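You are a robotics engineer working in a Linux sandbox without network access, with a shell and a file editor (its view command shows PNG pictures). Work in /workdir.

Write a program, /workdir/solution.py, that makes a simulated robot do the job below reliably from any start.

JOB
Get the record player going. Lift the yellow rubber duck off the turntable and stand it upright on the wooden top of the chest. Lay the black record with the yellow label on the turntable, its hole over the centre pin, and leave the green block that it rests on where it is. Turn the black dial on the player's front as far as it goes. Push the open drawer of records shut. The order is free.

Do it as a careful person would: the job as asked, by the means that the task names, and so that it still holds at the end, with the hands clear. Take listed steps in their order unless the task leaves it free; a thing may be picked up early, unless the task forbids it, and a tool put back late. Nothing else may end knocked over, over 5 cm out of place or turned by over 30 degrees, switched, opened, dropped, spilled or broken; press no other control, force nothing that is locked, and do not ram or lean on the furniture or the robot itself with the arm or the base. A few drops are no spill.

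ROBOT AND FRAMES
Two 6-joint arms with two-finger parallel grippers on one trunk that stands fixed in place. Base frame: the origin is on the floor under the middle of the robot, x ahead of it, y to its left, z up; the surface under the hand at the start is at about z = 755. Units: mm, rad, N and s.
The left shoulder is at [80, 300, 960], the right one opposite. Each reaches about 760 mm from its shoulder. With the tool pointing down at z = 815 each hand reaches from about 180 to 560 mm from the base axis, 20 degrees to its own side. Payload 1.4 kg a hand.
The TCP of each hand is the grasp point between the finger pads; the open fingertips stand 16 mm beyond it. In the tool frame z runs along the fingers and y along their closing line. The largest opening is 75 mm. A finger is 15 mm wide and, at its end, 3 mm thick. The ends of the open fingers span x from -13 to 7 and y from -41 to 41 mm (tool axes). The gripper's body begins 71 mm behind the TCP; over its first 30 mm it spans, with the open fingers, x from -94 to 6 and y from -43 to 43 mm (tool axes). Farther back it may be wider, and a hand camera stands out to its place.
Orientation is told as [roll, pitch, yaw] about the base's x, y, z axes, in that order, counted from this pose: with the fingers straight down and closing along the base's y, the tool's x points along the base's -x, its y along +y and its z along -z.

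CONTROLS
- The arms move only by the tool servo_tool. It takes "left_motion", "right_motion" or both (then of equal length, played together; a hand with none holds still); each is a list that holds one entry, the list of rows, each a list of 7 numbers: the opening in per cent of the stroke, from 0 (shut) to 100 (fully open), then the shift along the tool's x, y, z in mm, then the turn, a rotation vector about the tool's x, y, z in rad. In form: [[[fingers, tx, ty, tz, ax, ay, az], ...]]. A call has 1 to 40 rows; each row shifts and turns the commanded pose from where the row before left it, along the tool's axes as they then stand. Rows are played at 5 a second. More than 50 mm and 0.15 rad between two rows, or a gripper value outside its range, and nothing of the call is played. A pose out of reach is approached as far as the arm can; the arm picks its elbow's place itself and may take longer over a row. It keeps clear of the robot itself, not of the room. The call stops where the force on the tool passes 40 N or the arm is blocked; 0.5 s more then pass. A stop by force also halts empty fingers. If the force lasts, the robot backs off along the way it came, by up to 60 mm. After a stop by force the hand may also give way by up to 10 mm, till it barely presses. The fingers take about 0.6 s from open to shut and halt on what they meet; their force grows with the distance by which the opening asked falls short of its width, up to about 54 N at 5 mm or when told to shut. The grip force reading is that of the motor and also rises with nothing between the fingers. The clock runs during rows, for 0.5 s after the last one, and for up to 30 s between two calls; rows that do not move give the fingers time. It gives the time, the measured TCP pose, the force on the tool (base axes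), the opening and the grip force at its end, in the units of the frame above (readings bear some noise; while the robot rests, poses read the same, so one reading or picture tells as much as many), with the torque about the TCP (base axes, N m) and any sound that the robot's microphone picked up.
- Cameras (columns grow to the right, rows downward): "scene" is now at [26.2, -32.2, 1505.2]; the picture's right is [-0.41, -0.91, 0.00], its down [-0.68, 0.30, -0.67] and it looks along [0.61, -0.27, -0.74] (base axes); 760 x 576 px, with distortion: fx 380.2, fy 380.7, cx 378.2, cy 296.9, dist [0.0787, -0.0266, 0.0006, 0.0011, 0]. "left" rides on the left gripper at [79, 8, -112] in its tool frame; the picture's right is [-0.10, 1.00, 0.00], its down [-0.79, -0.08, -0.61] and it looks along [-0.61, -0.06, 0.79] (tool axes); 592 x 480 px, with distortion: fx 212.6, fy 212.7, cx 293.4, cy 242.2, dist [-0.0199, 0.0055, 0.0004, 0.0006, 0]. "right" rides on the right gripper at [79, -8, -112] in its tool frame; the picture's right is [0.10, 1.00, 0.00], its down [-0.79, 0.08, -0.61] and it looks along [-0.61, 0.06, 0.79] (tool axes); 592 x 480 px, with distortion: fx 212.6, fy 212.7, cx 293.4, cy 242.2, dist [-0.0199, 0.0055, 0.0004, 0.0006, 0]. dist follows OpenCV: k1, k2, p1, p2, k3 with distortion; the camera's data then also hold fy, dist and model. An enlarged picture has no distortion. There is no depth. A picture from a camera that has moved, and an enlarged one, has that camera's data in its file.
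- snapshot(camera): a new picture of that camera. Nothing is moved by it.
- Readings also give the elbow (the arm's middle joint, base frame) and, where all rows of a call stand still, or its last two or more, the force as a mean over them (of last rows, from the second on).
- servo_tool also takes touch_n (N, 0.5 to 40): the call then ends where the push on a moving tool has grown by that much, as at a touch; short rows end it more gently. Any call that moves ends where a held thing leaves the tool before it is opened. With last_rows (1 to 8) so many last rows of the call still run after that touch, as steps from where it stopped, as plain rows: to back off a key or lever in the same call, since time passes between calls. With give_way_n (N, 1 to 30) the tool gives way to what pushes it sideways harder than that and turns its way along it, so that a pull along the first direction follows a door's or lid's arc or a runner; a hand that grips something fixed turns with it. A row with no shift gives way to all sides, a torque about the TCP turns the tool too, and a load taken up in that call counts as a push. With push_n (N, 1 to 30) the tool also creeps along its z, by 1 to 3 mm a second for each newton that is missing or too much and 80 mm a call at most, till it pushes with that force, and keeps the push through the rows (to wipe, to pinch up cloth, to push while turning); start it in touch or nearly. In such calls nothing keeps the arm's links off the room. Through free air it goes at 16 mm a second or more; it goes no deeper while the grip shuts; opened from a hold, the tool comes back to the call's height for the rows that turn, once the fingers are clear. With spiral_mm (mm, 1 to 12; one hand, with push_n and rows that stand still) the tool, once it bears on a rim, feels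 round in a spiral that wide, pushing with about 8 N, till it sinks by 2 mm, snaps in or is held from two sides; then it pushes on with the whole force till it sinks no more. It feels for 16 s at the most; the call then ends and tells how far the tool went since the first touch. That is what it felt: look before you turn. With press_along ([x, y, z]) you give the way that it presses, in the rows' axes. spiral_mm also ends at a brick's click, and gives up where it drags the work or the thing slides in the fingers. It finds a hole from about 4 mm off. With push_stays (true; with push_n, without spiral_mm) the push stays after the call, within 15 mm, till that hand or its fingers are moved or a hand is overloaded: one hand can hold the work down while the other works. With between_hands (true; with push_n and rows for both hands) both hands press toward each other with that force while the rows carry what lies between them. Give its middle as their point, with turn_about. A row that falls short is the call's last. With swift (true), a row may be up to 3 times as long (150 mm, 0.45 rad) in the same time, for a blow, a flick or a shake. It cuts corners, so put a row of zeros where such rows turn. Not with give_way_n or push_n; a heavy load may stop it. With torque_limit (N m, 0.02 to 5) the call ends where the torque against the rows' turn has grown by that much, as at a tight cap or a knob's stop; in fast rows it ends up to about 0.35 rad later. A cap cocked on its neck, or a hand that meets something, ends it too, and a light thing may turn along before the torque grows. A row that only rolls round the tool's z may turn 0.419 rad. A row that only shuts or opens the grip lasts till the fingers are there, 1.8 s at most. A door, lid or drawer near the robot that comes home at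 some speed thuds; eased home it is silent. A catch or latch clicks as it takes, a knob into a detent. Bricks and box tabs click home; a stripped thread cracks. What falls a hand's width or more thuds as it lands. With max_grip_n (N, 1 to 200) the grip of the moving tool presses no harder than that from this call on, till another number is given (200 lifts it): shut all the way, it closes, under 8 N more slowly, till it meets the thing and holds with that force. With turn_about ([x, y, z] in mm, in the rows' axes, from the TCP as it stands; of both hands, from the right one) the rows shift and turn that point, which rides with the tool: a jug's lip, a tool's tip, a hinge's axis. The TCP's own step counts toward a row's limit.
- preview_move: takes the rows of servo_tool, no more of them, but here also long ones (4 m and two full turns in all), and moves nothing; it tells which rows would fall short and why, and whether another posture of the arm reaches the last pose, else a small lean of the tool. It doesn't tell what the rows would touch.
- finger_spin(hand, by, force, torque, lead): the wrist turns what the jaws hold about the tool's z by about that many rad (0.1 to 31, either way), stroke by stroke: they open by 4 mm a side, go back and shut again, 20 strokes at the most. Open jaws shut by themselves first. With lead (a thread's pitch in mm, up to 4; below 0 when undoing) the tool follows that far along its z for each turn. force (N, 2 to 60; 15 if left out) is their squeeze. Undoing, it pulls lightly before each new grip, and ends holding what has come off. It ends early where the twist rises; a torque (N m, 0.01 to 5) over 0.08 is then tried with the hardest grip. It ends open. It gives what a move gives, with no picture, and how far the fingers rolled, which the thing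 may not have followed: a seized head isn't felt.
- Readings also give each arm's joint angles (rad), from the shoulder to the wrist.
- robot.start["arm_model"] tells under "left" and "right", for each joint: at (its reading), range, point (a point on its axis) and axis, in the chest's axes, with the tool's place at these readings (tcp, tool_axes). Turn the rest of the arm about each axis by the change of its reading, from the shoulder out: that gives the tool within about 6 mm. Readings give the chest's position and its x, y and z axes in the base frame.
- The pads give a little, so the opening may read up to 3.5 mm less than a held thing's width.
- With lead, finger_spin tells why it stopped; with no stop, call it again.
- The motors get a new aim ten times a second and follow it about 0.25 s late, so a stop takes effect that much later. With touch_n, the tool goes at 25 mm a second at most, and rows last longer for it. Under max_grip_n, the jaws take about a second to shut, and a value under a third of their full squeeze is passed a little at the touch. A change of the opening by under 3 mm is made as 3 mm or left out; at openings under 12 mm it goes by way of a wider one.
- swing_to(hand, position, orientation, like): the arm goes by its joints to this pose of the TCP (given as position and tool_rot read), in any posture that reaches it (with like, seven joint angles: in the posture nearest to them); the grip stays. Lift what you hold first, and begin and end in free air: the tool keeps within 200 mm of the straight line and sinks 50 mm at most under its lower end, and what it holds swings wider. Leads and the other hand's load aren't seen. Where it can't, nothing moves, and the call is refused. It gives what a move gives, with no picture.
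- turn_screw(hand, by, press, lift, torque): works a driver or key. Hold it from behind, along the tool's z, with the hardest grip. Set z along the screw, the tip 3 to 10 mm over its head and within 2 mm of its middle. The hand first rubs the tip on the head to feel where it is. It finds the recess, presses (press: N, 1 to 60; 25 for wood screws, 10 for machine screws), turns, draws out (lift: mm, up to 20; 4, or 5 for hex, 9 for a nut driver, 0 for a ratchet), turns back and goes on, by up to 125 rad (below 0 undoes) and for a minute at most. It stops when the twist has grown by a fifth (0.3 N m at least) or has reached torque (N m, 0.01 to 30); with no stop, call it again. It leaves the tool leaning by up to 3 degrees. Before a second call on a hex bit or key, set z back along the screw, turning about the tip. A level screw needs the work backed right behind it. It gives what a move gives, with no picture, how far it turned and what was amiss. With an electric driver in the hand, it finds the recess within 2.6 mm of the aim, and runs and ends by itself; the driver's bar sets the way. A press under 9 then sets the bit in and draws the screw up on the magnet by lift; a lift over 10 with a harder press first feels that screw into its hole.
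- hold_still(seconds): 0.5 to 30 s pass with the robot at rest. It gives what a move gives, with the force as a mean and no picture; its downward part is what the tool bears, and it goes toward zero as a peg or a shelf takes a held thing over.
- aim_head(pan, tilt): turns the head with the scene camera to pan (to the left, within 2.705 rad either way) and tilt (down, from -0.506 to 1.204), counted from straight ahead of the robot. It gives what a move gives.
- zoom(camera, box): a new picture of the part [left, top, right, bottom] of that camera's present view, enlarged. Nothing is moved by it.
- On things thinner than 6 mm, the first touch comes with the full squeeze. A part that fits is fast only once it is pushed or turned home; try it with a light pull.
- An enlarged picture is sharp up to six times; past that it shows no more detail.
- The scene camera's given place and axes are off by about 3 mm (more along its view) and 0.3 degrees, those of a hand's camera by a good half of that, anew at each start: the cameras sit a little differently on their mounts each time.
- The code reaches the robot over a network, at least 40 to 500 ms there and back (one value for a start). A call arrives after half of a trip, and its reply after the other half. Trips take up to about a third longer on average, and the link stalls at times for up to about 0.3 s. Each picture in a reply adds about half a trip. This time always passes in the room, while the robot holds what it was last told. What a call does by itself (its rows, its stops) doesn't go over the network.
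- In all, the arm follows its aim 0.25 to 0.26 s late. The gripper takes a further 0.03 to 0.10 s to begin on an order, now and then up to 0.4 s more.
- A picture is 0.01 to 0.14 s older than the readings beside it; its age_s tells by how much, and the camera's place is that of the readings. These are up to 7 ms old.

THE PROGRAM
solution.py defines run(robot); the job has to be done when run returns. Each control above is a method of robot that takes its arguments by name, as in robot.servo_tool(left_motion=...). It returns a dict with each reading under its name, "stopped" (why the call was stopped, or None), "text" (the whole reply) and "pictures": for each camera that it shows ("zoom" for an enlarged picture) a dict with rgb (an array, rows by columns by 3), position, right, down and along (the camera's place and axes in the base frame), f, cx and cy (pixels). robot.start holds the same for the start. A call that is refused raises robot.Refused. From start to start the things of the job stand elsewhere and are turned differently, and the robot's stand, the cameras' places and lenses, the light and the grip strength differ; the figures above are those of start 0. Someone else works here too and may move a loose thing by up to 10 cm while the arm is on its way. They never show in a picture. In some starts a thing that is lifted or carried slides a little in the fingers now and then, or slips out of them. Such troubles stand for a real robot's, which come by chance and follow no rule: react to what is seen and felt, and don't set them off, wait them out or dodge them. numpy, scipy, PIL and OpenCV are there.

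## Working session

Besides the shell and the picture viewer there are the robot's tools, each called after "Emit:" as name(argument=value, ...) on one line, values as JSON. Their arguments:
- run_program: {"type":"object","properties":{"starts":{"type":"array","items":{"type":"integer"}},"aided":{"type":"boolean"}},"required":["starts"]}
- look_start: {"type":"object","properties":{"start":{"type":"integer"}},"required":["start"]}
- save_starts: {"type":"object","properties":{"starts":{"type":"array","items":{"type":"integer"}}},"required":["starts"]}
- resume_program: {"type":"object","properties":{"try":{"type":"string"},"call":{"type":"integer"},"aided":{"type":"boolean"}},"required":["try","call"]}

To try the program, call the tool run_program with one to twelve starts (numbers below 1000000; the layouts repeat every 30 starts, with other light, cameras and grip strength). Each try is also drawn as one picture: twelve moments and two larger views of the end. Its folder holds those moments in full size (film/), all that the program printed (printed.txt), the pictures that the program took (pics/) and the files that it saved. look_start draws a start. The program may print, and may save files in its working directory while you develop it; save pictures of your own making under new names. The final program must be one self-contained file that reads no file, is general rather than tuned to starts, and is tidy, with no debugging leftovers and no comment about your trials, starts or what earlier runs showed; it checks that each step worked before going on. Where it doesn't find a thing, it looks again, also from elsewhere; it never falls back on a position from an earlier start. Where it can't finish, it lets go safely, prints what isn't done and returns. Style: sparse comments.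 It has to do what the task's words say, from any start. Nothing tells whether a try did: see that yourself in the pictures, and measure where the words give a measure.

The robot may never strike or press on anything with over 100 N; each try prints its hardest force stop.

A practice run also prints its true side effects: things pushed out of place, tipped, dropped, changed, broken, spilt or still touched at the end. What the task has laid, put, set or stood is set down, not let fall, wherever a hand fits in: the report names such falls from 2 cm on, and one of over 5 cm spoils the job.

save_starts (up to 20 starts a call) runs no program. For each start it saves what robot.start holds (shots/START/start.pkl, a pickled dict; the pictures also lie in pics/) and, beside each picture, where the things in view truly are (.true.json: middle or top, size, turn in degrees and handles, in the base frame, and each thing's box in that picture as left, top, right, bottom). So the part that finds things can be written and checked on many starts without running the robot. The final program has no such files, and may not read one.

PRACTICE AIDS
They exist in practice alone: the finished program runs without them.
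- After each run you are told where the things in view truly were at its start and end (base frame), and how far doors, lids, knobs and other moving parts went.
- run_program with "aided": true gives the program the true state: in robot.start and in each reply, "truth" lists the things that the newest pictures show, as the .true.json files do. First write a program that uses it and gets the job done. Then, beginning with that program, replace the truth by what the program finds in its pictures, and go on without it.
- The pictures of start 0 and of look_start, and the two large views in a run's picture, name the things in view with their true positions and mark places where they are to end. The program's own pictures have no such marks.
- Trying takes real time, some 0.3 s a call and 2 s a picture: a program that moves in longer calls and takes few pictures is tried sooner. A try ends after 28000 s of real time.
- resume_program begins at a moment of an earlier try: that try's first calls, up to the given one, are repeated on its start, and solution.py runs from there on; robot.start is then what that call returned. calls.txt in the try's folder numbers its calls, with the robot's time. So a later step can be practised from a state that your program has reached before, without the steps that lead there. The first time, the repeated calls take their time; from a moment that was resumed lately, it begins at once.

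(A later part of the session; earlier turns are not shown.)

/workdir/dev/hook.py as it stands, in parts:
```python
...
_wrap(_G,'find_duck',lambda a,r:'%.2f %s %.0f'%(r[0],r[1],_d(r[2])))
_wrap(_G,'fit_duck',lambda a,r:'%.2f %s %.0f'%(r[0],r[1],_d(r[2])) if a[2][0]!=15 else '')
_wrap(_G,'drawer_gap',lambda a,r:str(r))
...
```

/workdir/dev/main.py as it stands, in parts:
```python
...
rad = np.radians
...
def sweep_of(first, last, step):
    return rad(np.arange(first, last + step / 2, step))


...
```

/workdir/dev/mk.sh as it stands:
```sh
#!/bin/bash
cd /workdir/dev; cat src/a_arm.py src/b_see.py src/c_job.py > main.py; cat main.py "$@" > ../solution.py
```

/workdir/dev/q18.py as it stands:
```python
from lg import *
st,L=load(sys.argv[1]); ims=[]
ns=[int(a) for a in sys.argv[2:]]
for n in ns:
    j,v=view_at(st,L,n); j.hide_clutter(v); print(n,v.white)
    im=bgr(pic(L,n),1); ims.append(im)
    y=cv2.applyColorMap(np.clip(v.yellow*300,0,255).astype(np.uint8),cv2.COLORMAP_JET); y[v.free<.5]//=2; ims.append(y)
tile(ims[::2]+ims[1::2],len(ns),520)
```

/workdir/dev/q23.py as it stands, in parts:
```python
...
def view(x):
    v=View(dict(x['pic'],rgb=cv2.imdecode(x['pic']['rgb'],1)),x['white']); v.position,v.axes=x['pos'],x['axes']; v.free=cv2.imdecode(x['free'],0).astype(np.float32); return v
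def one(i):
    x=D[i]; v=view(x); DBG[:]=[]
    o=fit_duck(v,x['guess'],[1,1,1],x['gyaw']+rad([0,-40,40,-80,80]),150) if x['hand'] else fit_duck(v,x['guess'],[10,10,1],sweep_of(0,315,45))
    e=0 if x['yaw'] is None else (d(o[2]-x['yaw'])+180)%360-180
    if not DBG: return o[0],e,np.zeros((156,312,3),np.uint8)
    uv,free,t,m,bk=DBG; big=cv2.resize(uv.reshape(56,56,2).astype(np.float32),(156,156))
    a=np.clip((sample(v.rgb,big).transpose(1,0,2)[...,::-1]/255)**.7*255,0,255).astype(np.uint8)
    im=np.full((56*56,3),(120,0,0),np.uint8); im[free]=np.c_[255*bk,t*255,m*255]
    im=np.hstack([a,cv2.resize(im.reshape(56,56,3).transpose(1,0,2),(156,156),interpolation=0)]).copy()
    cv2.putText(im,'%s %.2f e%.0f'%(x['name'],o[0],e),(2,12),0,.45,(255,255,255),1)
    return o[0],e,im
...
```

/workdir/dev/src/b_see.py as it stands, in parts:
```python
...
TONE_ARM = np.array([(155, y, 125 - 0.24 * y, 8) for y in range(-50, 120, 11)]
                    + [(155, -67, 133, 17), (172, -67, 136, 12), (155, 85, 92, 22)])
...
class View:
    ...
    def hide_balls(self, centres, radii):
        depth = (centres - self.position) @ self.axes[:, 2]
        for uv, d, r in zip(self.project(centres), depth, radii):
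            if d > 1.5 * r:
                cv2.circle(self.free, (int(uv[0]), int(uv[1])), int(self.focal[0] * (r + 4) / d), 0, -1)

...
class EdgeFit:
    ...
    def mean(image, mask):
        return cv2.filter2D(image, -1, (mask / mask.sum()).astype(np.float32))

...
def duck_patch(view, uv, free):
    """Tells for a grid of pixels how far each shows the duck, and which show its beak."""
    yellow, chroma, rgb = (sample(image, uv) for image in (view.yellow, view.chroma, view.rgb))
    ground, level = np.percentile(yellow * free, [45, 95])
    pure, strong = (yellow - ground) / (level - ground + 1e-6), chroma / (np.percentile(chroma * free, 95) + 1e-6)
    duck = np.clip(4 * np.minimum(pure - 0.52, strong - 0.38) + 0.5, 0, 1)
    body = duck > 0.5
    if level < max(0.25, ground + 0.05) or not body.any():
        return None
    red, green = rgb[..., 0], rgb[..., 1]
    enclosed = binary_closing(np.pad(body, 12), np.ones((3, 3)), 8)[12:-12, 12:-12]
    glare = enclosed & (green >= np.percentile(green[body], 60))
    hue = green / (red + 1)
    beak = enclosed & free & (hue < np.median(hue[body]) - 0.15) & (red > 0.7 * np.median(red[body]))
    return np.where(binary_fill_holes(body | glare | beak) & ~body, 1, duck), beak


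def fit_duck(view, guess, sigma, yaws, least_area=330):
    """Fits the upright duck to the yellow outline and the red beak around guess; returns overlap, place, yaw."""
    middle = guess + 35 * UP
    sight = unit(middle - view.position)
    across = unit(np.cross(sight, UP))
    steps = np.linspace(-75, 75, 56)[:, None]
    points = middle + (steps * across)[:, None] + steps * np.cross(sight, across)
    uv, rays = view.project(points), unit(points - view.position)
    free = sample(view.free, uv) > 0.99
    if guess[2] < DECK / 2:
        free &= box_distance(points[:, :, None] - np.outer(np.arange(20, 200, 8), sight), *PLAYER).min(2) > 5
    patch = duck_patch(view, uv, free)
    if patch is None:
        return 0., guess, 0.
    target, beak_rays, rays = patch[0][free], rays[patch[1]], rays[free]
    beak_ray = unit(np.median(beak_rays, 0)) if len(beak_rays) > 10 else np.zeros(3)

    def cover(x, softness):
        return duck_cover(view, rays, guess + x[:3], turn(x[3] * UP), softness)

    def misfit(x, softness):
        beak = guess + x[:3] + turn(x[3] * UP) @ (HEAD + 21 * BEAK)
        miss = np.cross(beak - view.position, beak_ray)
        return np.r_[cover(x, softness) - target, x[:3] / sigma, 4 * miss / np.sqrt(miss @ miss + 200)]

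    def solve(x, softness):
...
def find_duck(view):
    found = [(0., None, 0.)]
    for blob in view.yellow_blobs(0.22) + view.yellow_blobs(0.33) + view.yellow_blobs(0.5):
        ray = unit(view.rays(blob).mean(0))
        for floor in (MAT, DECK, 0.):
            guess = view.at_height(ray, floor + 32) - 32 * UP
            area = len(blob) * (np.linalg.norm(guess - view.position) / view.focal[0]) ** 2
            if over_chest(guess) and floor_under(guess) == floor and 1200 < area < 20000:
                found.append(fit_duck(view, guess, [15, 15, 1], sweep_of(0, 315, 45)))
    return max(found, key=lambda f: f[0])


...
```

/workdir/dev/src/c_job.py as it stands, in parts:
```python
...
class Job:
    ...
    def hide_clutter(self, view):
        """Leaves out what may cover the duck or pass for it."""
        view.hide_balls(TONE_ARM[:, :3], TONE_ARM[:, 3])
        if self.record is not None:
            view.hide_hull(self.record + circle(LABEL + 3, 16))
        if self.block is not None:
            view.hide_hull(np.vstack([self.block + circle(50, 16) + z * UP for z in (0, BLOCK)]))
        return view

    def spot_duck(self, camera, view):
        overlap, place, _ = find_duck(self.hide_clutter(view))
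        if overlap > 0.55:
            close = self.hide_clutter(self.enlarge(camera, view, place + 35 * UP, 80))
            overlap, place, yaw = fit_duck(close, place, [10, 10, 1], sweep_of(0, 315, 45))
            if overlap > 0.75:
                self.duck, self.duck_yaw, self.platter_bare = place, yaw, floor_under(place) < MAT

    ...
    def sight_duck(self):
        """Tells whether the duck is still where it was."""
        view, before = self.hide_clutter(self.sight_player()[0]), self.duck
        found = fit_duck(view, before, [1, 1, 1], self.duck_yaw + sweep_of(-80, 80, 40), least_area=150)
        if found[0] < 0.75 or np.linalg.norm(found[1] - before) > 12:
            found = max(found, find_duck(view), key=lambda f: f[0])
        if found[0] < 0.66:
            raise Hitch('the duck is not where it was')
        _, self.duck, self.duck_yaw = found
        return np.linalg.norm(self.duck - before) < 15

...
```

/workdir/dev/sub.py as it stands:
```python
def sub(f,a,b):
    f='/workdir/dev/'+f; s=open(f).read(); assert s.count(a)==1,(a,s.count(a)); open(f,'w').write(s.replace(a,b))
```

Emit:
run_program(starts=[122,129,124,125,135,138,141,147,149,137], aided=true)

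```text
start 122: the program ran to its end; ended at 330 s after 123 calls; force stops 0; side effects: none; picture: runs/028_start122/film.png
truly, at the start (base frame, mm): rubber duck middle [533.0, -541.0, 882.0], turned -135.0 degrees; music chest top top [283.0, -642.0, 760.0], turned -175.0 degrees; valse record middle [162.0, -535.0, 820.0], turned -85.0 degrees; turntable top [506.0, -562.0, 843.0], turned -175.0 degrees; record player dial middle [348.0, -431.0, 799.0], turned to 0.0 degrees (shut 0.0, open 60.0); records drawer middle [487.0, -505.0, 631.0], slid to 70.0 (shut 0.0, open 299.0); block of soap middle [162.0, -535.0, 789.0], turned -85.0 degrees; tone arm middle [355.0, -607.0, 874.0], turned to -13.7 degrees (shut -14.0, open 0.0); tone arm pivot middle [360.0, -661.0, 858.0], turned to -0.0 degrees (shut 0.0, open 36.0); record player cord middle [345.0, -788.0, 776.0]; record player plug middle [303.0, -857.0, 859.0], turned -175.0 degrees; cards drawer middle [63.0, -615.0, 631.0], slid to 0.0 (shut 0.0, open 299.0); record player middle [466.0, -566.0, 802.0], turned -175.0 degrees; turntable middle [506.0, -562.0, 838.0], turned to 0.0 degrees (shut 0.0, open 360.0); tango record middle [387.0, -465.0, 595.0], turned -77.0 degrees; candle snuffer middle [440.0, 324.0, 477.0], turned 100.0 degrees
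truly, at the end (base frame, mm): rubber duck middle [191.0, -751.0, 797.0], turned 160.0 degrees; music chest top top [283.0, -642.0, 760.0], turned -175.0 degrees; valse record middle [507.0, -562.0, 844.0], turned 143.0 degrees; turntable top [506.0, -562.0, 843.0], turned 62.0 degrees; record player dial middle [348.0, -431.0, 799.0], turned to 60.0 degrees (shut 0.0, open 60.0); records drawer middle [493.0, -574.0, 631.0], slid to -0.0 (shut 0.0, open 299.0)
truly, parts that move: record player dial turns from 0 (shut) to 60 (open) degrees: 0 at the start, 0 to 60 on the way, 60 at the end; records drawer slides from 0 (shut) to 299 (open) mm: 70 at the start, -0 to 70 on the way, -0 at the end; tone arm turns from -14 (shut) to 0 (open) degrees: -13.7 at the start, -13.7 to -13.7 on the way, -13.7 at the end; tone arm pivot turns from 0 (shut) to 36 (open) degrees: -0 at the start, -0 to -0 on the way, 0 at the end; cards drawer slides from 0 (shut) to 299 (open) mm: 0 at the start, 0 to 0 on the way, 0 at the end; turntable turns from 0 (shut) to 360 (open) degrees: 0 at the start, 0 to 3491.7 on the way, 3491.7 at the end; maps drawer slides from 0 (shut) to 299 (open) mm: 0 at the start, 0 to 0 on the way, 0 at the end; candles drawer slides from 0 (shut) to 299 (open) mm: 0 at the start, 0 to 0 on the way, 0 at the end
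Done.

start 129: the program ran to its end; ended at 389 s after 167 calls; force stops 0; side effects: none; picture: runs/028_start129/film.png
truly, at the start (base frame, mm): rubber duck middle [791.0, -38.0, 879.0], turned -37.0 degrees; music chest top top [646.0, -286.0, 758.0], turned -129.0 degrees; valse record middle [485.0, -297.0, 819.0], turned -39.0 degrees; turntable top [747.0, -72.0, 842.0], turned -129.0 degrees; record player dial middle [542.0, -92.0, 798.0], turned to 0.0 degrees (shut 0.0, open 60.0); records drawer middle [692.0, -45.0, 629.0], slid to 70.0 (shut 0.0, open 299.0); block of soap middle [485.0, -297.0, 788.0], turned -39.0 degrees; tone arm middle [672.0, -211.0, 872.0], turned to -13.6 degrees (shut -14.0, open 0.0); cards drawer middle [473.0, -424.0, 629.0], slid to 0.0 (shut 0.0, open 299.0); tone arm pivot middle [714.0, -245.0, 857.0], turned to 0.0 degrees (shut 0.0, open 36.0); record player middle [721.0, -103.0, 800.0], turned -129.0 degrees; record player cord middle [794.0, -345.0, 775.0]; tango record middle [594.0, -88.0, 593.0], turned -31.0 degrees; turntable middle [747.0, -72.0, 836.0], turned to 0.0 degrees (shut 0.0, open 360.0); record player plug middle [813.0, -423.0, 858.0], turned -129.0 degrees; maps drawer middle [473.0, -424.0, 477.0], slid to 0.0 (shut 0.0, open 299.0)
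truly, at the end (base frame, mm): rubber duck middle [669.0, -411.0, 795.0], turned -161.0 degrees; music chest top top [646.0, -286.0, 758.0], turned -129.0 degrees; valse record middle [747.0, -71.0, 843.0], turned -137.0 degrees; turntable top [747.0, -72.0, 842.0], turned -18.0 degrees; record player dial middle [542.0, -92.0, 798.0], turned to 60.0 degrees (shut 0.0, open 60.0); records drawer middle [746.0, -89.0, 629.0], slid to -0.0 (shut 0.0, open 299.0); block of soap middle [485.0, -297.0, 788.0], turned -39.0 degrees; cards drawer middle [473.0, -424.0, 629.0], slid to 0.0 (shut 0.0, open 299.0); record player plug middle [813.0, -423.0, 858.0], turned -129.0 degrees; tone arm pivot middle [714.0, -245.0, 857.0], turned to 0.0 degrees (shut 0.0, open 36.0); tone arm middle [672.0, -211.0, 872.0], turned to -13.7 degrees (shut -14.0, open 0.0); record player cord middle [794.0, -345.0, 775.0]
truly, parts that move: record player dial turns from 0 (shut) to 60 (open) degrees: 0 at the start, 0 to 60 on the way, 60 at the end; records drawer slides from 0 (shut) to 299 (open) mm: 70 at the start, -0 to 70 on the way, -0 at the end; tone arm turns from -14 (shut) to 0 (open) degrees: -13.6 at the start, -13.7 to -13.6 on the way, -13.7 at the end; cards drawer slides from 0 (shut) to 299 (open) mm: 0 at the start, 0 to 0 on the way, 0 at the end; tone arm pivot turns from 0 (shut) to 36 (open) degrees: 0 at the start, 0 to 0 on the way, 0 at the end; turntable turns from 0 (shut) to 360 (open) degrees: 0 at the start, -2.1 to 2443.7 on the way, 2443.7 at the end; maps drawer slides from 0 (shut) to 299 (open) mm: 0 at the start, 0 to 0 on the way, 0 at the end; candles drawer slides from 0 (shut) to 299 (open) mm: 0 at the start, 0 to 0 on the way, 0 at the end
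Hitch: the duck is not where it was.
Done.

start 124: the program ran to its end; ended at 330 s after 129 calls; force stops 0; side effects: none; picture: runs/028_start124/film.png
truly, at the start (base frame, mm): rubber duck middle [710.0, -20.0, 872.0], turned -133.0 degrees; valse record middle [485.0, -248.0, 811.0], turned -42.0 degrees; record player dial middle [552.0, -46.0, 790.0], turned to 0.0 degrees (shut 0.0, open 60.0); records drawer middle [704.0, -7.0, 622.0], slid to 70.0 (shut 0.0, open 299.0); block of soap middle [485.0, -248.0, 780.0], turned -42.0 degrees
truly, at the end (base frame, mm): rubber duck middle [648.0, -390.0, 788.0], turned -152.0 degrees; music chest top top [646.0, -246.0, 750.0], turned -132.0 degrees; valse record middle [758.0, -37.0, 835.0], turned 58.0 degrees; turntable top [758.0, -36.0, 834.0], turned 23.0 degrees; record player dial middle [552.0, -46.0, 790.0], turned to 60.0 degrees (shut 0.0, open 60.0); records drawer middle [756.0, -54.0, 622.0], slid to -0.0 (shut 0.0, open 299.0); block of soap middle [485.0, -248.0, 780.0], turned -42.0 degrees; record player plug middle [806.0, -391.0, 850.0], turned -132.0 degrees; tone arm pivot middle [717.0, -208.0, 849.0], turned to 0.0 degrees (shut 0.0, open 36.0); tone arm middle [676.0, -172.0, 865.0], turned to -13.7 degrees (shut -14.0, open 0.0); record player cord middle [791.0, -312.0, 767.0]; cards drawer middle [466.0, -374.0, 622.0], slid to 0.0 (shut 0.0, open 299.0); record player middle [731.0, -66.0, 793.0], turned -132.0 degrees
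truly, parts that move: record player dial turns from 0 (shut) to 60 (open) degrees: 0 at the start, 0 to 60 on the way, 60 at the end; records drawer slides from 0 (shut) to 299 (open) mm: 70 at the start, -0 to 70 on the way, -0 at the end; tone arm turns from -14 (shut) to 0 (open) degrees: -13.6 at the start, -13.7 to -13.6 on the way, -13.7 at the end; cards drawer slides from 0 (shut) to 299 (open) mm: 0 at the start, 0 to 0 on the way, 0 at the end; tone arm pivot turns from 0 (shut) to 36 (open) degrees: 0 at the start, 0 to 0 on the way, 0 at the end; turntable turns from 0 (shut) to 360 (open) degrees: 0 at the start, 0 to 0 on the way, 0 at the end; turntable turns from 0 (shut) to 360 (open) degrees: 0 at the start, -0.3 to 2966.6 on the way, 2966.6 at the end; candles drawer slides from 0 (shut) to 299 (open) mm: 0 at the start, 0 to 0 on the way, 0 at the end
Done.

start 125: the program ran to its end; ended at 289 s after 108 calls; force stops 0; side effects: none; picture: runs/028_start125/film.png
truly, at the start (base frame, mm): rubber duck middle [612.0, -632.0, 873.0], turned -100.0 degrees; music chest top top [381.0, -651.0, 751.0], turned -176.0 degrees; valse record middle [262.0, -542.0, 812.0], turned -86.0 degrees; turntable top [606.0, -575.0, 835.0], turned -176.0 degrees; record player dial middle [450.0, -441.0, 791.0], turned to 0.0 degrees (shut 0.0, open 60.0); records drawer middle [587.0, -517.0, 623.0], slid to 70.0 (shut 0.0, open 299.0); block of soap middle [262.0, -542.0, 781.0], turned -86.0 degrees; tone arm middle [453.0, -618.0, 866.0], turned to -13.6 degrees (shut -14.0, open 0.0); tone arm pivot middle [458.0, -672.0, 850.0], turned to 0.0 degrees (shut 0.0, open 36.0); cards drawer middle [162.0, -620.0, 623.0],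 slid to 0.0 (shut 0.0, open 299.0); record player plug middle [397.0, -866.0, 851.0], turned -176.0 degrees
truly, at the end (base frame, mm): rubber duck middle [262.0, -740.0, 789.0], turned -60.0 degrees; music chest top top [381.0, -651.0, 751.0], turned -176.0 degrees; valse record middle [606.0, -576.0, 836.0], turned 123.0 degrees; turntable top [606.0, -575.0, 835.0], turned 3.0 degrees; record player dial middle [450.0, -441.0, 791.0], turned to 60.0 degrees (shut 0.0, open 60.0); records drawer middle [593.0, -587.0, 623.0], slid to -0.0 (shut 0.0, open 299.0)
truly, parts that move: record player dial turns from 0 (shut) to 60 (open) degrees: 0 at the start, 0 to 60 on the way, 60 at the end; records drawer slides from 0 (shut) to 299 (open) mm: 70 at the start, -0 to 70 on the way, -0 at the end; tone arm turns from -14 (shut) to 0 (open) degrees: -13.6 at the start, -13.7 to -13.6 on the way, -13.7 at the end; tone arm pivot turns from 0 (shut) to 36 (open) degrees: 0 at the start, 0 to 0 on the way, 0 at the end; cards drawer slides from 0 (shut) to 299 (open) mm: 0 at the start, 0 to 0 on the way, 0 at the end; turntable turns from 0 (shut) to 360 (open) degrees: -0 at the start, -0.7 to 2992.1 on the way, 2992.1 at the end; candles drawer slides from 0 (shut) to 299 (open) mm: 0 at the start, 0 to 0 on the way, 0 at the end; maps drawer slides from 0 (shut) to 299 (open) mm: 0 at the start, 0 to 0 on the way, 0 at the end
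Done.

start 135: the program ran to its end; ended at 283 s after 121 calls; force stops 0; side effects: none; picture: runs/028_start135/film.png
truly, at the start (base frame, mm): rubber duck middle [542.0, -570.0, 877.0], turned 65.0 degrees; music chest top top [282.0, -658.0, 755.0], turned -174.0 degrees; valse record middle [161.0, -551.0, 816.0], turned -84.0 degrees; turntable top [505.0, -577.0, 839.0], turned -174.0 degrees; record player dial middle [346.0, -447.0, 795.0], turned to 0.0 degrees (shut 0.0, open 60.0); records drawer middle [485.0, -520.0, 626.0], slid to 70.0 (shut 0.0, open 299.0); block of soap middle [161.0, -551.0, 785.0], turned -84.0 degrees; tone arm middle [353.0, -623.0, 869.0], turned to -13.8 degrees (shut -14.0, open 0.0); tone arm pivot middle [359.0, -677.0, 854.0], turned to -0.0 degrees (shut 0.0, open 36.0); record player cord middle [345.0, -803.0, 772.0]; record player plug middle [303.0, -873.0, 855.0], turned -174.0 degrees; cards drawer middle [62.0, -632.0, 626.0], slid to 0.0 (shut 0.0, open 299.0); record player middle [465.0, -581.0, 797.0], turned -174.0 degrees; turntable middle [505.0, -577.0, 833.0], turned to 0.0 degrees (shut 0.0, open 360.0); tango record middle [386.0, -480.0, 590.0], turned -76.0 degrees; candle snuffer middle [436.0, 309.0, 472.0], turned 101.0 degrees
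truly, at the end (base frame, mm): rubber duck middle [190.0, -768.0, 792.0], turned 41.0 degrees; music chest top top [282.0, -658.0, 755.0], turned -174.0 degrees; valse record middle [505.0, -578.0, 840.0], turned -4.0 degrees; turntable top [505.0, -577.0, 839.0], turned -36.0 degrees; record player dial middle [346.0, -447.0, 795.0], turned to 60.0 degrees (shut 0.0, open 60.0); records drawer middle [492.0, -590.0, 626.0], slid to -0.0 (shut 0.0, open 299.0)
truly, parts that move: record player dial turns from 0 (shut) to 60 (open) degrees: 0 at the start, 0 to 60 on the way, 60 at the end; records drawer slides from 0 (shut) to 299 (open) mm: 70 at the start, 0 to 70 on the way, -0 at the end; tone arm turns from -14 (shut) to 0 (open) degrees: -13.8 at the start, -13.8 to -13.7 on the way, -13.7 at the end; tone arm pivot turns from 0 (shut) to 36 (open) degrees: -0 at the start, -0 to -0 on the way, 0 at the end; cards drawer slides from 0 (shut) to 299 (open) mm: 0 at the start, 0 to 0 on the way, 0 at the end; turntable turns from 0 (shut) to 360 (open) degrees: 0 at the start, 0 to 3189.2 on the way, 3189.2 at the end; maps drawer slides from 0 (shut) to 299 (open) mm: 0 at the start, 0 to 0 on the way, 0 at the end; candles drawer slides from 0 (shut) to 299 (open) mm: 0 at the start, 0 to 0 on the way, 0 at the end
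Done.

start 138: the program ran to its end; ended at 280 s after 114 calls; force stops 0; side effects: none; picture: runs/028_start138/film.png
truly, at the start (base frame, mm): rubber duck middle [485.0, -597.0, 872.0], turned -129.0 degrees; music chest top top [251.0, -638.0, 750.0], turned -174.0 degrees; valse record middle [129.0, -533.0, 811.0], turned -84.0 degrees; turntable top [474.0, -556.0, 834.0], turned -174.0 degrees; record player dial middle [314.0, -426.0, 790.0], turned to 0.0 degrees (shut 0.0, open 60.0); records drawer middle [453.0, -498.0, 622.0], slid to 70.0 (shut 0.0, open 299.0); tone arm middle [322.0, -603.0, 865.0], turned to -13.6 degrees (shut -14.0, open 0.0); block of soap middle [129.0, -533.0, 780.0], turned -84.0 degrees; tone arm pivot middle [329.0, -657.0, 849.0], turned to 0.0 degrees (shut 0.0, open 36.0); record player middle [434.0, -560.0, 792.0], turned -174.0 degrees; turntable middle [474.0, -556.0, 829.0], turned to -0.0 degrees (shut 0.0, open 360.0); record player plug middle [274.0, -853.0, 850.0], turned -174.0 degrees; record player cord middle [315.0, -783.0, 767.0]; cards drawer middle [31.0, -615.0, 622.0], slid to 0.0 (shut 0.0, open 299.0)
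truly, at the end (base frame, mm): rubber duck middle [184.0, -730.0, 788.0], turned -134.0 degrees; music chest top top [251.0, -638.0, 750.0], turned -174.0 degrees; valse record middle [473.0, -556.0, 835.0], turned -114.0 degrees; turntable top [474.0, -556.0, 834.0], turned -143.0 degrees; record player dial middle [314.0, -427.0, 790.0], turned to 60.0 degrees (shut 0.0, open 60.0); records drawer middle [461.0, -568.0, 622.0], slid to -0.0 (shut 0.0, open 299.0)
truly, parts that move: record player dial turns from 0 (shut) to 60 (open) degrees: 0 at the start, 0 to 60 on the way, 60 at the end; records drawer slides from 0 (shut) to 299 (open) mm: 70 at the start, -0 to 70 on the way, -0 at the end; tone arm turns from -14 (shut) to 0 (open) degrees: -13.6 at the start, -13.7 to -13.6 on the way, -13.7 at the end; tone arm pivot turns from 0 (shut) to 36 (open) degrees: 0 at the start, 0 to 0 on the way, 0 at the end; turntable turns from 0 (shut) to 360 (open) degrees: -0 at the start, -2.6 to 2936 on the way, 2936 at the end; cards drawer slides from 0 (shut) to 299 (open) mm: 0 at the start, 0 to 0 on the way, 0 at the end; candles drawer slides from 0 (shut) to 299 (open) mm: 0 at the start, 0 to 0 on the way, 0 at the end; batteries drawer slides from 0 (shut) to 299 (open) mm: 0 at the start, 0 to 0 on the way, 0 at the end
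Done.

start 141: the program ran to its end; ended at 310 s after 119 calls; force stops 0; side effects: none; picture: runs/028_start141/film.png
truly, at the start (base frame, mm): rubber duck middle [560.0, -553.0, 888.0], turned -4.0 degrees; music chest top top [321.0, -667.0, 766.0], turned -174.0 degrees; valse record middle [199.0, -562.0, 827.0], turned -84.0 degrees; turntable top [544.0, -585.0, 850.0], turned -174.0 degrees; record player dial middle [384.0, -456.0, 806.0], turned to 0.0 degrees (shut 0.0, open 60.0); records drawer middle [523.0, -528.0, 637.0], slid to 70.0 (shut 0.0, open 299.0); block of soap middle [199.0, -562.0, 796.0], turned -84.0 degrees; tone arm middle [393.0, -632.0, 880.0], turned to -13.6 degrees (shut -14.0, open 0.0); tone arm pivot middle [399.0, -686.0, 865.0], turned to 0.0 degrees (shut 0.0, open 36.0); cards drawer middle [101.0, -644.0, 637.0], slid to 0.0 (shut 0.0, open 299.0); record player cord middle [385.0, -813.0, 783.0]; record player plug middle [344.0, -882.0, 866.0], turned -174.0 degrees; record player middle [504.0, -589.0, 808.0], turned -174.0 degrees; turntable middle [544.0, -585.0, 844.0], turned to -0.0 degrees (shut 0.0, open 360.0); tango record middle [424.0, -489.0, 601.0], turned -76.0 degrees; maps drawer middle [101.0, -644.0, 485.0], slid to 0.0 (shut 0.0, open 299.0)
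truly, at the end (base frame, mm): rubber duck middle [224.0, -761.0, 803.0], turned -8.0 degrees; music chest top top [321.0, -667.0, 766.0], turned -174.0 degrees; valse record middle [544.0, -585.0, 851.0], turned 114.0 degrees; turntable top [544.0, -585.0, 850.0], turned 84.0 degrees; record player dial middle [384.0, -456.0, 806.0], turned to 60.0 degrees (shut 0.0, open 60.0); records drawer middle [531.0, -597.0, 637.0], slid to -0.0 (shut 0.0, open 299.0)
truly, parts that move: record player dial turns from 0 (shut) to 60 (open) degrees: 0 at the start, 0 to 60 on the way, 60 at the end; records drawer slides from 0 (shut) to 299 (open) mm: 70 at the start, -0 to 70 on the way, -0 at the end; tone arm turns from -14 (shut) to 0 (open) degrees: -13.6 at the start, -13.7 to -13.6 on the way, -13.7 at the end; tone arm pivot turns from 0 (shut) to 36 (open) degrees: 0 at the start, 0 to 0 on the way, 0 at the end; cards drawer slides from 0 (shut) to 299 (open) mm: 0 at the start, 0 to 0 on the way, 0 at the end; turntable turns from 0 (shut) to 360 (open) degrees: -0 at the start, -0 to 3074.4 on the way, 3074.4 at the end; maps drawer slides from 0 (shut) to 299 (open) mm: 0 at the start, 0 to 0 on the way, 0 at the end; candles drawer slides from 0 (shut) to 299 (open) mm: 0 at the start, 0 to 0 on the way, 0 at the end
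Done.

start 147: the program ran to its end; ended at 262 s after 112 calls; force stops 0; side effects: none; picture: runs/028_start147/film.png
truly, at the start (base frame, mm): rubber duck middle [580.0, -579.0, 883.0], turned -31.0 degrees; music chest top top [323.0, -678.0, 761.0], turned -173.0 degrees; valse record middle [200.0, -575.0, 821.0], turned -83.0 degrees; turntable top [545.0, -593.0, 844.0], turned -173.0 degrees; record player dial middle [383.0, -466.0, 800.0], turned to 0.0 degrees (shut 0.0, open 60.0); records drawer middle [524.0, -536.0, 632.0], slid to 70.0 (shut 0.0, open 299.0); block of soap middle [200.0, -575.0, 790.0], turned -83.0 degrees; tone arm middle [394.0, -642.0, 875.0], turned to -13.6 degrees (shut -14.0, open 0.0); tone arm pivot middle [401.0, -696.0, 859.0], turned to 0.0 degrees (shut 0.0, open 36.0); cards drawer middle [103.0, -658.0, 632.0], slid to 0.0 (shut 0.0, open 299.0); record player cord middle [390.0, -823.0, 777.0]; record player middle [505.0, -598.0, 803.0], turned -173.0 degrees; record player plug middle [350.0, -893.0, 860.0], turned -173.0 degrees; turntable middle [545.0, -593.0, 839.0], turned to 0.0 degrees (shut 0.0, open 360.0); tango record middle [423.0, -499.0, 596.0], turned -75.0 degrees; maps drawer middle [103.0, -658.0, 480.0], slid to 0.0 (shut 0.0, open 299.0)
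truly, at the end (base frame, mm): rubber duck middle [228.0, -766.0, 798.0], turned -32.0 degrees; music chest top top [323.0, -678.0, 761.0], turned -173.0 degrees; valse record middle [544.0, -592.0, 845.0], turned -167.0 degrees; turntable top [545.0, -593.0, 844.0], turned 159.0 degrees; record player dial middle [383.0, -466.0, 800.0], turned to 60.0 degrees (shut 0.0, open 60.0); records drawer middle [532.0, -605.0, 632.0], slid to -0.0 (shut 0.0, open 299.0)
truly, parts that move: record player dial turns from 0 (shut) to 60 (open) degrees: 0 at the start, 0 to 60 on the way, 60 at the end; records drawer slides from 0 (shut) to 299 (open) mm: 70 at the start, -0 to 70 on the way, -0 at the end; tone arm turns from -14 (shut) to 0 (open) degrees: -13.6 at the start, -13.7 to -13.6 on the way, -13.7 at the end; tone arm pivot turns from 0 (shut) to 36 (open) degrees: 0 at the start, 0 to 0 on the way, 0 at the end; cards drawer slides from 0 (shut) to 299 (open) mm: 0 at the start, 0 to 0 on the way, 0 at the end; turntable turns from 0 (shut) to 360 (open) degrees: 0 at the start, -0.3 to 2588.5 on the way, 2588.5 at the end; maps drawer slides from 0 (shut) to 299 (open) mm: 0 at the start, 0 to 0 on the way, 0 at the end; candles drawer slides from 0 (shut) to 299 (open) mm: 0 at the start, 0 to 0 on the way, 0 at the end
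Done.

start 149: the program ran to its end; ended at 274 s after 116 calls; force stops 0; side effects: none; picture: runs/028_start149/film.png
truly, at the start (base frame, mm): rubber duck middle [463.0, -604.0, 872.0], turned 96.0 degrees; music chest top top [256.0, -710.0, 751.0], turned -178.0 degrees; valse record middle [143.0, -595.0, 811.0], turned -88.0 degrees; record player dial middle [335.0, -504.0, 790.0], turned to 0.0 degrees (shut 0.0, open 60.0); records drawer middle [468.0, -587.0, 622.0], slid to 70.0 (shut 0.0, open 299.0); block of soap middle [143.0, -595.0, 780.0], turned -88.0 degrees; tone arm middle [330.0, -681.0, 865.0], turned to -13.6 degrees (shut -14.0, open 0.0); tone arm pivot middle [332.0, -735.0, 849.0], turned to 0.0 degrees (shut 0.0, open 36.0); record player middle [444.0, -647.0, 793.0], turned -178.0 degrees; turntable middle [484.0, -645.0, 829.0], turned to 0.0 degrees (shut 0.0, open 360.0); record player plug middle [262.0, -926.0, 850.0], turned -178.0 degrees; record player cord middle [308.0, -860.0, 767.0]; cards drawer middle [39.0, -669.0, 622.0], slid to 0.0 (shut 0.0, open 299.0)
truly, at the end (base frame, mm): rubber duck middle [180.0, -822.0, 788.0], turned 117.0 degrees; music chest top top [256.0, -710.0, 751.0], turned -178.0 degrees; valse record middle [484.0, -645.0, 835.0], turned -136.0 degrees; turntable top [484.0, -645.0, 834.0], turned -170.0 degrees; records drawer middle [470.0, -657.0, 622.0], slid to -0.0 (shut 0.0, open 299.0)
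truly, parts that move: record player dial turns from 0 (shut) to 60 (open) degrees: 0 at the start, 0 to 60 on the way, 60 at the end; records drawer slides from 0 (shut) to 299 (open) mm: 70 at the start, -0 to 70 on the way, -0 at the end; tone arm turns from -14 (shut) to 0 (open) degrees: -13.6 at the start, -13.7 to -13.6 on the way, -13.7 at the end; tone arm pivot turns from 0 (shut) to 36 (open) degrees: 0 at the start, 0 to 0 on the way, 0 at the end; turntable turns from 0 (shut) to 360 (open) degrees: 0 at the start, -0.1 to 0 on the way, -0.1 at the end; cards drawer slides from 0 (shut) to 299 (open) mm: 0 at the start, 0 to 0 on the way, 0 at the end; turntable turns from 0 (shut) to 360 (open) degrees: 0 at the start, -0.2 to 2555.4 on the way, 2555.4 at the end; candles drawer slides from 0 (shut) to 299 (open) mm: 0 at the start, 0 to 0 on the way, 0 at the end
Done.

start 137: the program ran to its end; ended at 267 s after 121 calls; force stops 0; side effects: none; picture: runs/028_start137/film.png
truly, at the start (base frame, mm): rubber duck middle [753.0, -29.0, 879.0], turned 56.0 degrees; music chest top top [682.0, -243.0, 757.0], turned -130.0 degrees; valse record middle [521.0, -250.0, 818.0], turned -40.0 degrees; turntable top [787.0, -30.0, 841.0], turned -130.0 degrees; record player dial middle [582.0, -46.0, 797.0], turned to 0.0 degrees (shut 0.0, open 60.0); records drawer middle [733.0, -2.0, 628.0], slid to 70.0 (shut 0.0, open 299.0); block of soap middle [521.0, -250.0, 787.0], turned -40.0 degrees; cards drawer middle [506.0, -377.0, 628.0], slid to 0.0 (shut 0.0, open 299.0); tone arm middle [710.0, -168.0, 871.0], turned to -13.6 degrees (shut -14.0, open 0.0); tone arm pivot middle [751.0, -203.0, 856.0], turned to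 0.0 degrees (shut 0.0, open 36.0); maps drawer middle [506.0, -377.0, 476.0], slid to 0.0 (shut 0.0, open 299.0); record player middle [761.0, -61.0, 799.0], turned -130.0 degrees; record player cord middle [829.0, -304.0, 774.0]
truly, at the end (base frame, mm): rubber duck middle [683.0, -384.0, 794.0], turned 53.0 degrees; music chest top top [682.0, -243.0, 757.0], turned -130.0 degrees; valse record middle [787.0, -30.0, 842.0], turned -62.0 degrees; turntable top [787.0, -30.0, 841.0], turned -89.0 degrees; record player dial middle [582.0, -46.0, 797.0], turned to 60.0 degrees (shut 0.0, open 60.0); records drawer middle [786.0, -48.0, 628.0], slid to -0.0 (shut 0.0, open 299.0); tone arm middle [710.0, -168.0, 871.0], turned to -13.7 degrees (shut -14.0, open 0.0); tone arm pivot middle [751.0, -203.0, 856.0], turned to 0.0 degrees (shut 0.0, open 36.0); block of soap middle [521.0, -250.0, 787.0], turned -40.0 degrees
truly, parts that move: record player dial turns from 0 (shut) to 60 (open) degrees: 0 at the start, 0 to 60 on the way, 60 at the end; records drawer slides from 0 (shut) to 299 (open) mm: 70 at the start, -0 to 70 on the way, -0 at the end; cards drawer slides from 0 (shut) to 299 (open) mm: 0 at the start, 0 to 0 on the way, 0 at the end; tone arm turns from -14 (shut) to 0 (open) degrees: -13.6 at the start, -13.7 to -13.6 on the way, -13.7 at the end; tone arm pivot turns from 0 (shut) to 36 (open) degrees: 0 at the start, 0 to 0 on the way, 0 at the end; maps drawer slides from 0 (shut) to 299 (open) mm: 0 at the start, 0 to 0 on the way, 0 at the end; turntable turns from 0 (shut) to 360 (open) degrees: -0 at the start, -4.3 to 2722.8 on the way, 2722.8 at the end; candles drawer slides from 0 (shut) to 299 (open) mm: 0 at the start, 0 to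 0 on the way, 0 at the end
Done.
```

```bash
cd /workdir/dev; grep -E "fit_duck|find_duck|Hitch|helpful|sight_duck|best the duck" /workdir/runs/028_start129/dev.txt | cut -c1-130 | sed -n 13,34p; grep -h "^plan_record" /workdir/runs/*_start{11,41,101}/dev.txt; python ds.py; export OMP_NUM_THREADS=1; python q23.py
```

```text
fit_duck 0.92 [41.9 36.7 84.6] -26 
helpful_turn 0 [1.9s]
best the duck 5
  #69 snapshot right sight_player<sight_duck<reach_ 
fit_duck 0.89 [42.2 36.6 85.4] -33 
best the duck 6
  #72 snapshot right sight_player<sight_duck<reach_ 
fit_duck 0.00 [42.2 36.6 85.4] 0 
find_duck 0.00 None 0 
Hitch: the duck is not where it was.
find_duck 0.90 [41.6 37.5 84.4] 338 
fit_duck 0.92 [41.9 36.7 84.7] 333 
helpful_turn 0 [1.9s]
best the duck 5
  #81 snapshot right sight_player<sight_duck<reach_ 
fit_duck 0.89 [42.1 36.5 84.3] 328 
best the duck 5
  #84 snapshot right sight_player<sight_duck<reach_ 
fit_duck 0.89 [42.1 36.5 84.5] 162 
find_duck 0.89 [311.2 155.1   0.4] -21 
fit_duck 0.93 [311.3 153.9   0.6] -28 
find_duck 0.89 [311.1 155.1   0.4] -21 
plan_record side -90 bias 15 az -133 pitch 11 yz -79.0 [7.7s]
plan_record side 90 bias -30 az -142 pitch 11 yz 79.0 [7.1s]
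plan_record side -90 bias 30 az 104 pitch 10 yz -80.5 [3.9s]
plan_record side 90 bias -30 az -142 pitch 11 yz 79.0 [8.4s]
453 279
hand 0 overlap [86.6 88.3 88.9 90.1 91.6] yaw [ 3.4  5.6  7.6  8.6 10.2]
hand 1 overlap [ 0.  77.6 84.6 88.1 91.8] yaw [ 2.   7.9 15.4 28.  34.1]
```

View /workdir/dev/t.jpg

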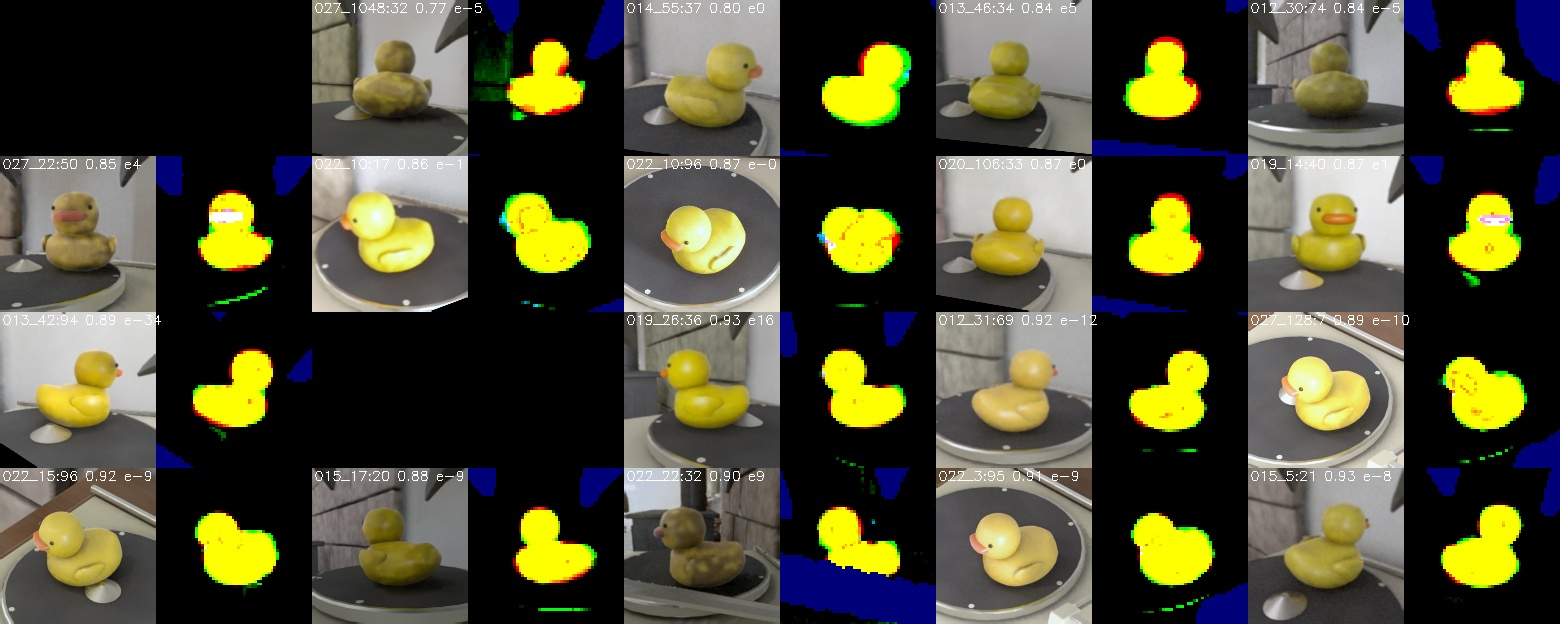

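```bash
cd /workdir/dev; python q18.py 028_start129 69 72 84; python -c "
import cv2;i=cv2.imread('t.jpg');cv2.imwrite('t.jpg',cv2.resize(i,None,fx=.7,fy=.7))"; grep -A8 "#84 " /workdir/runs/028_start129/dev.txt | cut -c1-170
```

```text
69 [1.1 1.  0.9]
72 [1.1 1.  1. ]
84 [1.1 1.  1. ]
  #84 snapshot right sight_player<sight_duck<reach_ 
fit_player 81/143 [0.1 0.1 0. ] [0.8 0.3 1.4] strain 0 
fit_player 81/143 [0.2 0.2 0.1] [1.  0.7 1.2] strain 0 
learn [ -3  -4  -2 -78   0 -27   0   1   1   1   0   1  -7   3   2] [  3.9 -13.2  -0.3  -0.8   0.2  -0.5] 
fit_duck 0.89 [42.1 36.5 84.5] 162 
  #85 t239 line<reach_for_duck<pick_duck< 11 p [ 55.3  27.1 137.6] F [ 5 -4  1] T [ 4 -2  5] w 75.0 0 q [ 16 114  91  -9 121  -8]  
  #86 t242 grip<pick_duck<move_duck<attem 1 p [ 53.8  26.8 138.1] F [ 5 -5  1] T [0 0 5] w 41.4 18 q [ 17 115  90  -8 122  -8]  
  #87 t243 line<pick_duck<move_duck<attem 3 p [ 64.   22.6 166.8] F [-8  6 -2] T [  7   9 -10] w 41.4 18 q [ 16 106  94  -2 122  -8]  
best a free place for the duck 17
```

View /workdir/dev/t.jpg

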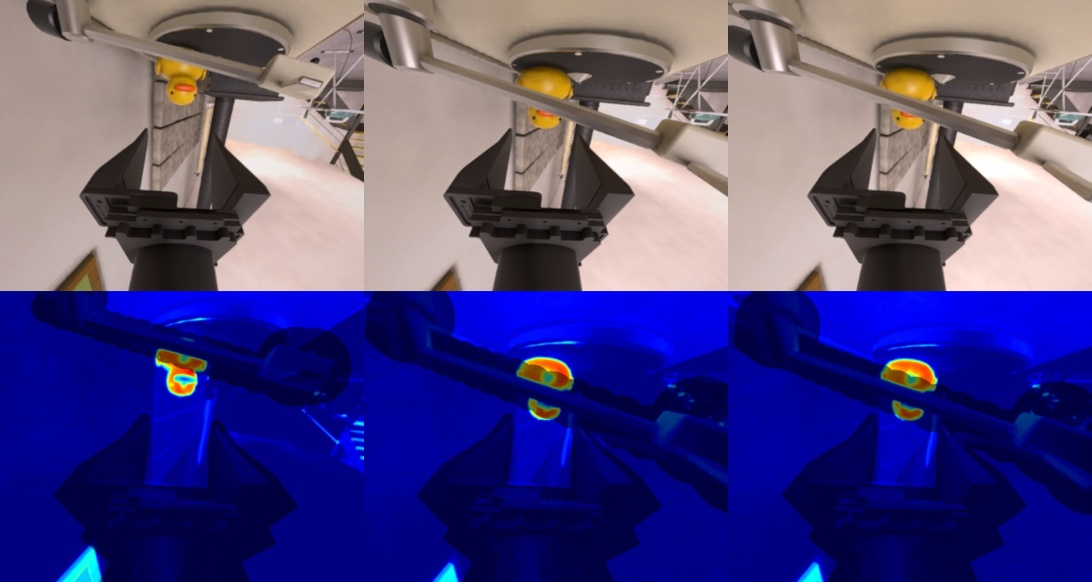

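```bash
cd /workdir/dev; cat > e6.py <<'EOF'
from sub import sub
B='src/b_see.py'; C='src/c_job.py'
sub(B,"""    ground, level = np.percentile(yellow * free, [45, 95])
    pure, strong = (yellow - ground) / (level - ground + 1e-6), chroma / (np.percentile(chroma * free, 95) + 1e-6)
""","""    ground, level = np.percentile(yellow[free], [40, 95])
    pure, strong = (yellow - ground) / (level - ground + 1e-6), chroma / (np.percentile(chroma[free], 95) + 1e-6)
""")
sub(B,'''def fit_duck(view, guess, sigma, yaws, least_area=330):
    """Fits the upright duck to the yellow outline and the red beak around guess; returns overlap, place, yaw."""
''','''def fit_duck(view, guess, sigma, known_yaw=None):
    """Fits the upright duck to the yellow outline and the red beak around guess; returns overlap, place, yaw."""
    if known_yaw is None:
        yaws, yaw_sigma, least_area = sweep_of(0, 315, 45), np.inf, 330
    else:
        yaws, yaw_sigma, least_area = known_yaw + sweep_of(-80, 80, 40), 0.5, 120
''')
sub(B,"""    patch = duck_patch(view, uv, free)
""","""    patch = duck_patch(view, uv, free) if free.mean() > 0.1 else None
""")
sub(B,"""        return np.r_[cover(x, softness) - target, x[:3] / sigma, 4 * miss / np.sqrt(miss @ miss + 200)]
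""","""        prior = (x - [0, 0, 0, yaws.mean()]) / [sigma, sigma, 1, yaw_sigma]
        return np.r_[cover(x, softness) - target, prior, 4 * miss / np.sqrt(miss @ miss + 200)]
""")
sub(B,"fit_duck(view, guess, [15, 15, 1], sweep_of(0, 315, 45))","fit_duck(view, guess, 15)")
sub(C,"fit_duck(close, place, [10, 10, 1], sweep_of(0, 315, 45))","fit_duck(close, place, 10)")
sub(C,"fit_duck(view, before, [1, 1, 1], self.duck_yaw + sweep_of(-80, 80, 40), least_area=150)","fit_duck(view, before, 1, self.duck_yaw)")
sub(C,'''pass for it."""
        view.hide_balls(TONE_ARM[:, :3], TONE_ARM[:, 3])''','''pass for it."""
        view.hide_balls(TONE_ARM[:, :3], TONE_ARM[:, 3] - 2)''')
sub('hook.py',"a[2][0]!=15","a[2]!=15")
sub('q23.py',"fit_duck(v,x['guess'],[1,1,1],x['gyaw']+rad([0,-40,40,-80,80]),150) if x['hand'] else fit_duck(v,x['guess'],[10,10,1],sweep_of(0,315,45))","fit_duck(v,x['guess'],1,x['gyaw']) if x['hand'] else fit_duck(v,x['guess'],10)")
EOF
python e6.py; ./mk.sh hook.py; python ds.py; export OMP_NUM_THREADS=1; python q23.py;  (python q20.py 0 > /tmp/a.txt 2>&1 &  python q20.py 1 > /tmp/b.txt 2>&1; wait); cat /tmp/a.txt /tmp/b.txt | sort -k13 -n | head -4;  cat /tmp/a.txt /tmp/b.txt | sort -k15 -n | tail -2
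```

```text
453 279
hand 0 overlap [86.6 88.  88.9 89.8 91.6] yaw [ 3.4  5.6  7.6  8.6 10.2]
hand 1 overlap [77.6 83.  85.4 88.2 91.8] yaw [ 2.1  7.8 14.6 15.6 26.9]
1028 sup 200 err 7 deck 0.07 duck 0.06 vis 0.0 ov 0.00 e -1 lab 0.01 vis 0.4 sh 0.00 gap 69
1011 sup 268 err 11 deck 0.10 duck 0.72 vis 1.0 ov 0.86 e 4 lab 0.62 vis 0.0 sh 0.25 gap 71
15 sup 260 err 10 deck 0.13 duck 0.56 vis 1.0 ov 0.86 e 1 lab 0.00 vis 0.0 sh 0.39 gap 70
21 sup 245 err 13 deck 0.07 duck 0.80 vis 1.0 ov 0.86 e 5 lab 0.36 vis 0.0 sh 0.24 gap 73
21 sup 245 err 13 deck 0.07 duck 0.80 vis 1.0 ov 0.86 e 5 lab 0.36 vis 0.0 sh 0.24 gap 73
25 sup 226 err 18 deck 0.02 duck 0.56 vis 1.0 ov 0.87 e 6 lab 0.48 vis 0.6 sh 0.45 gap 73
```

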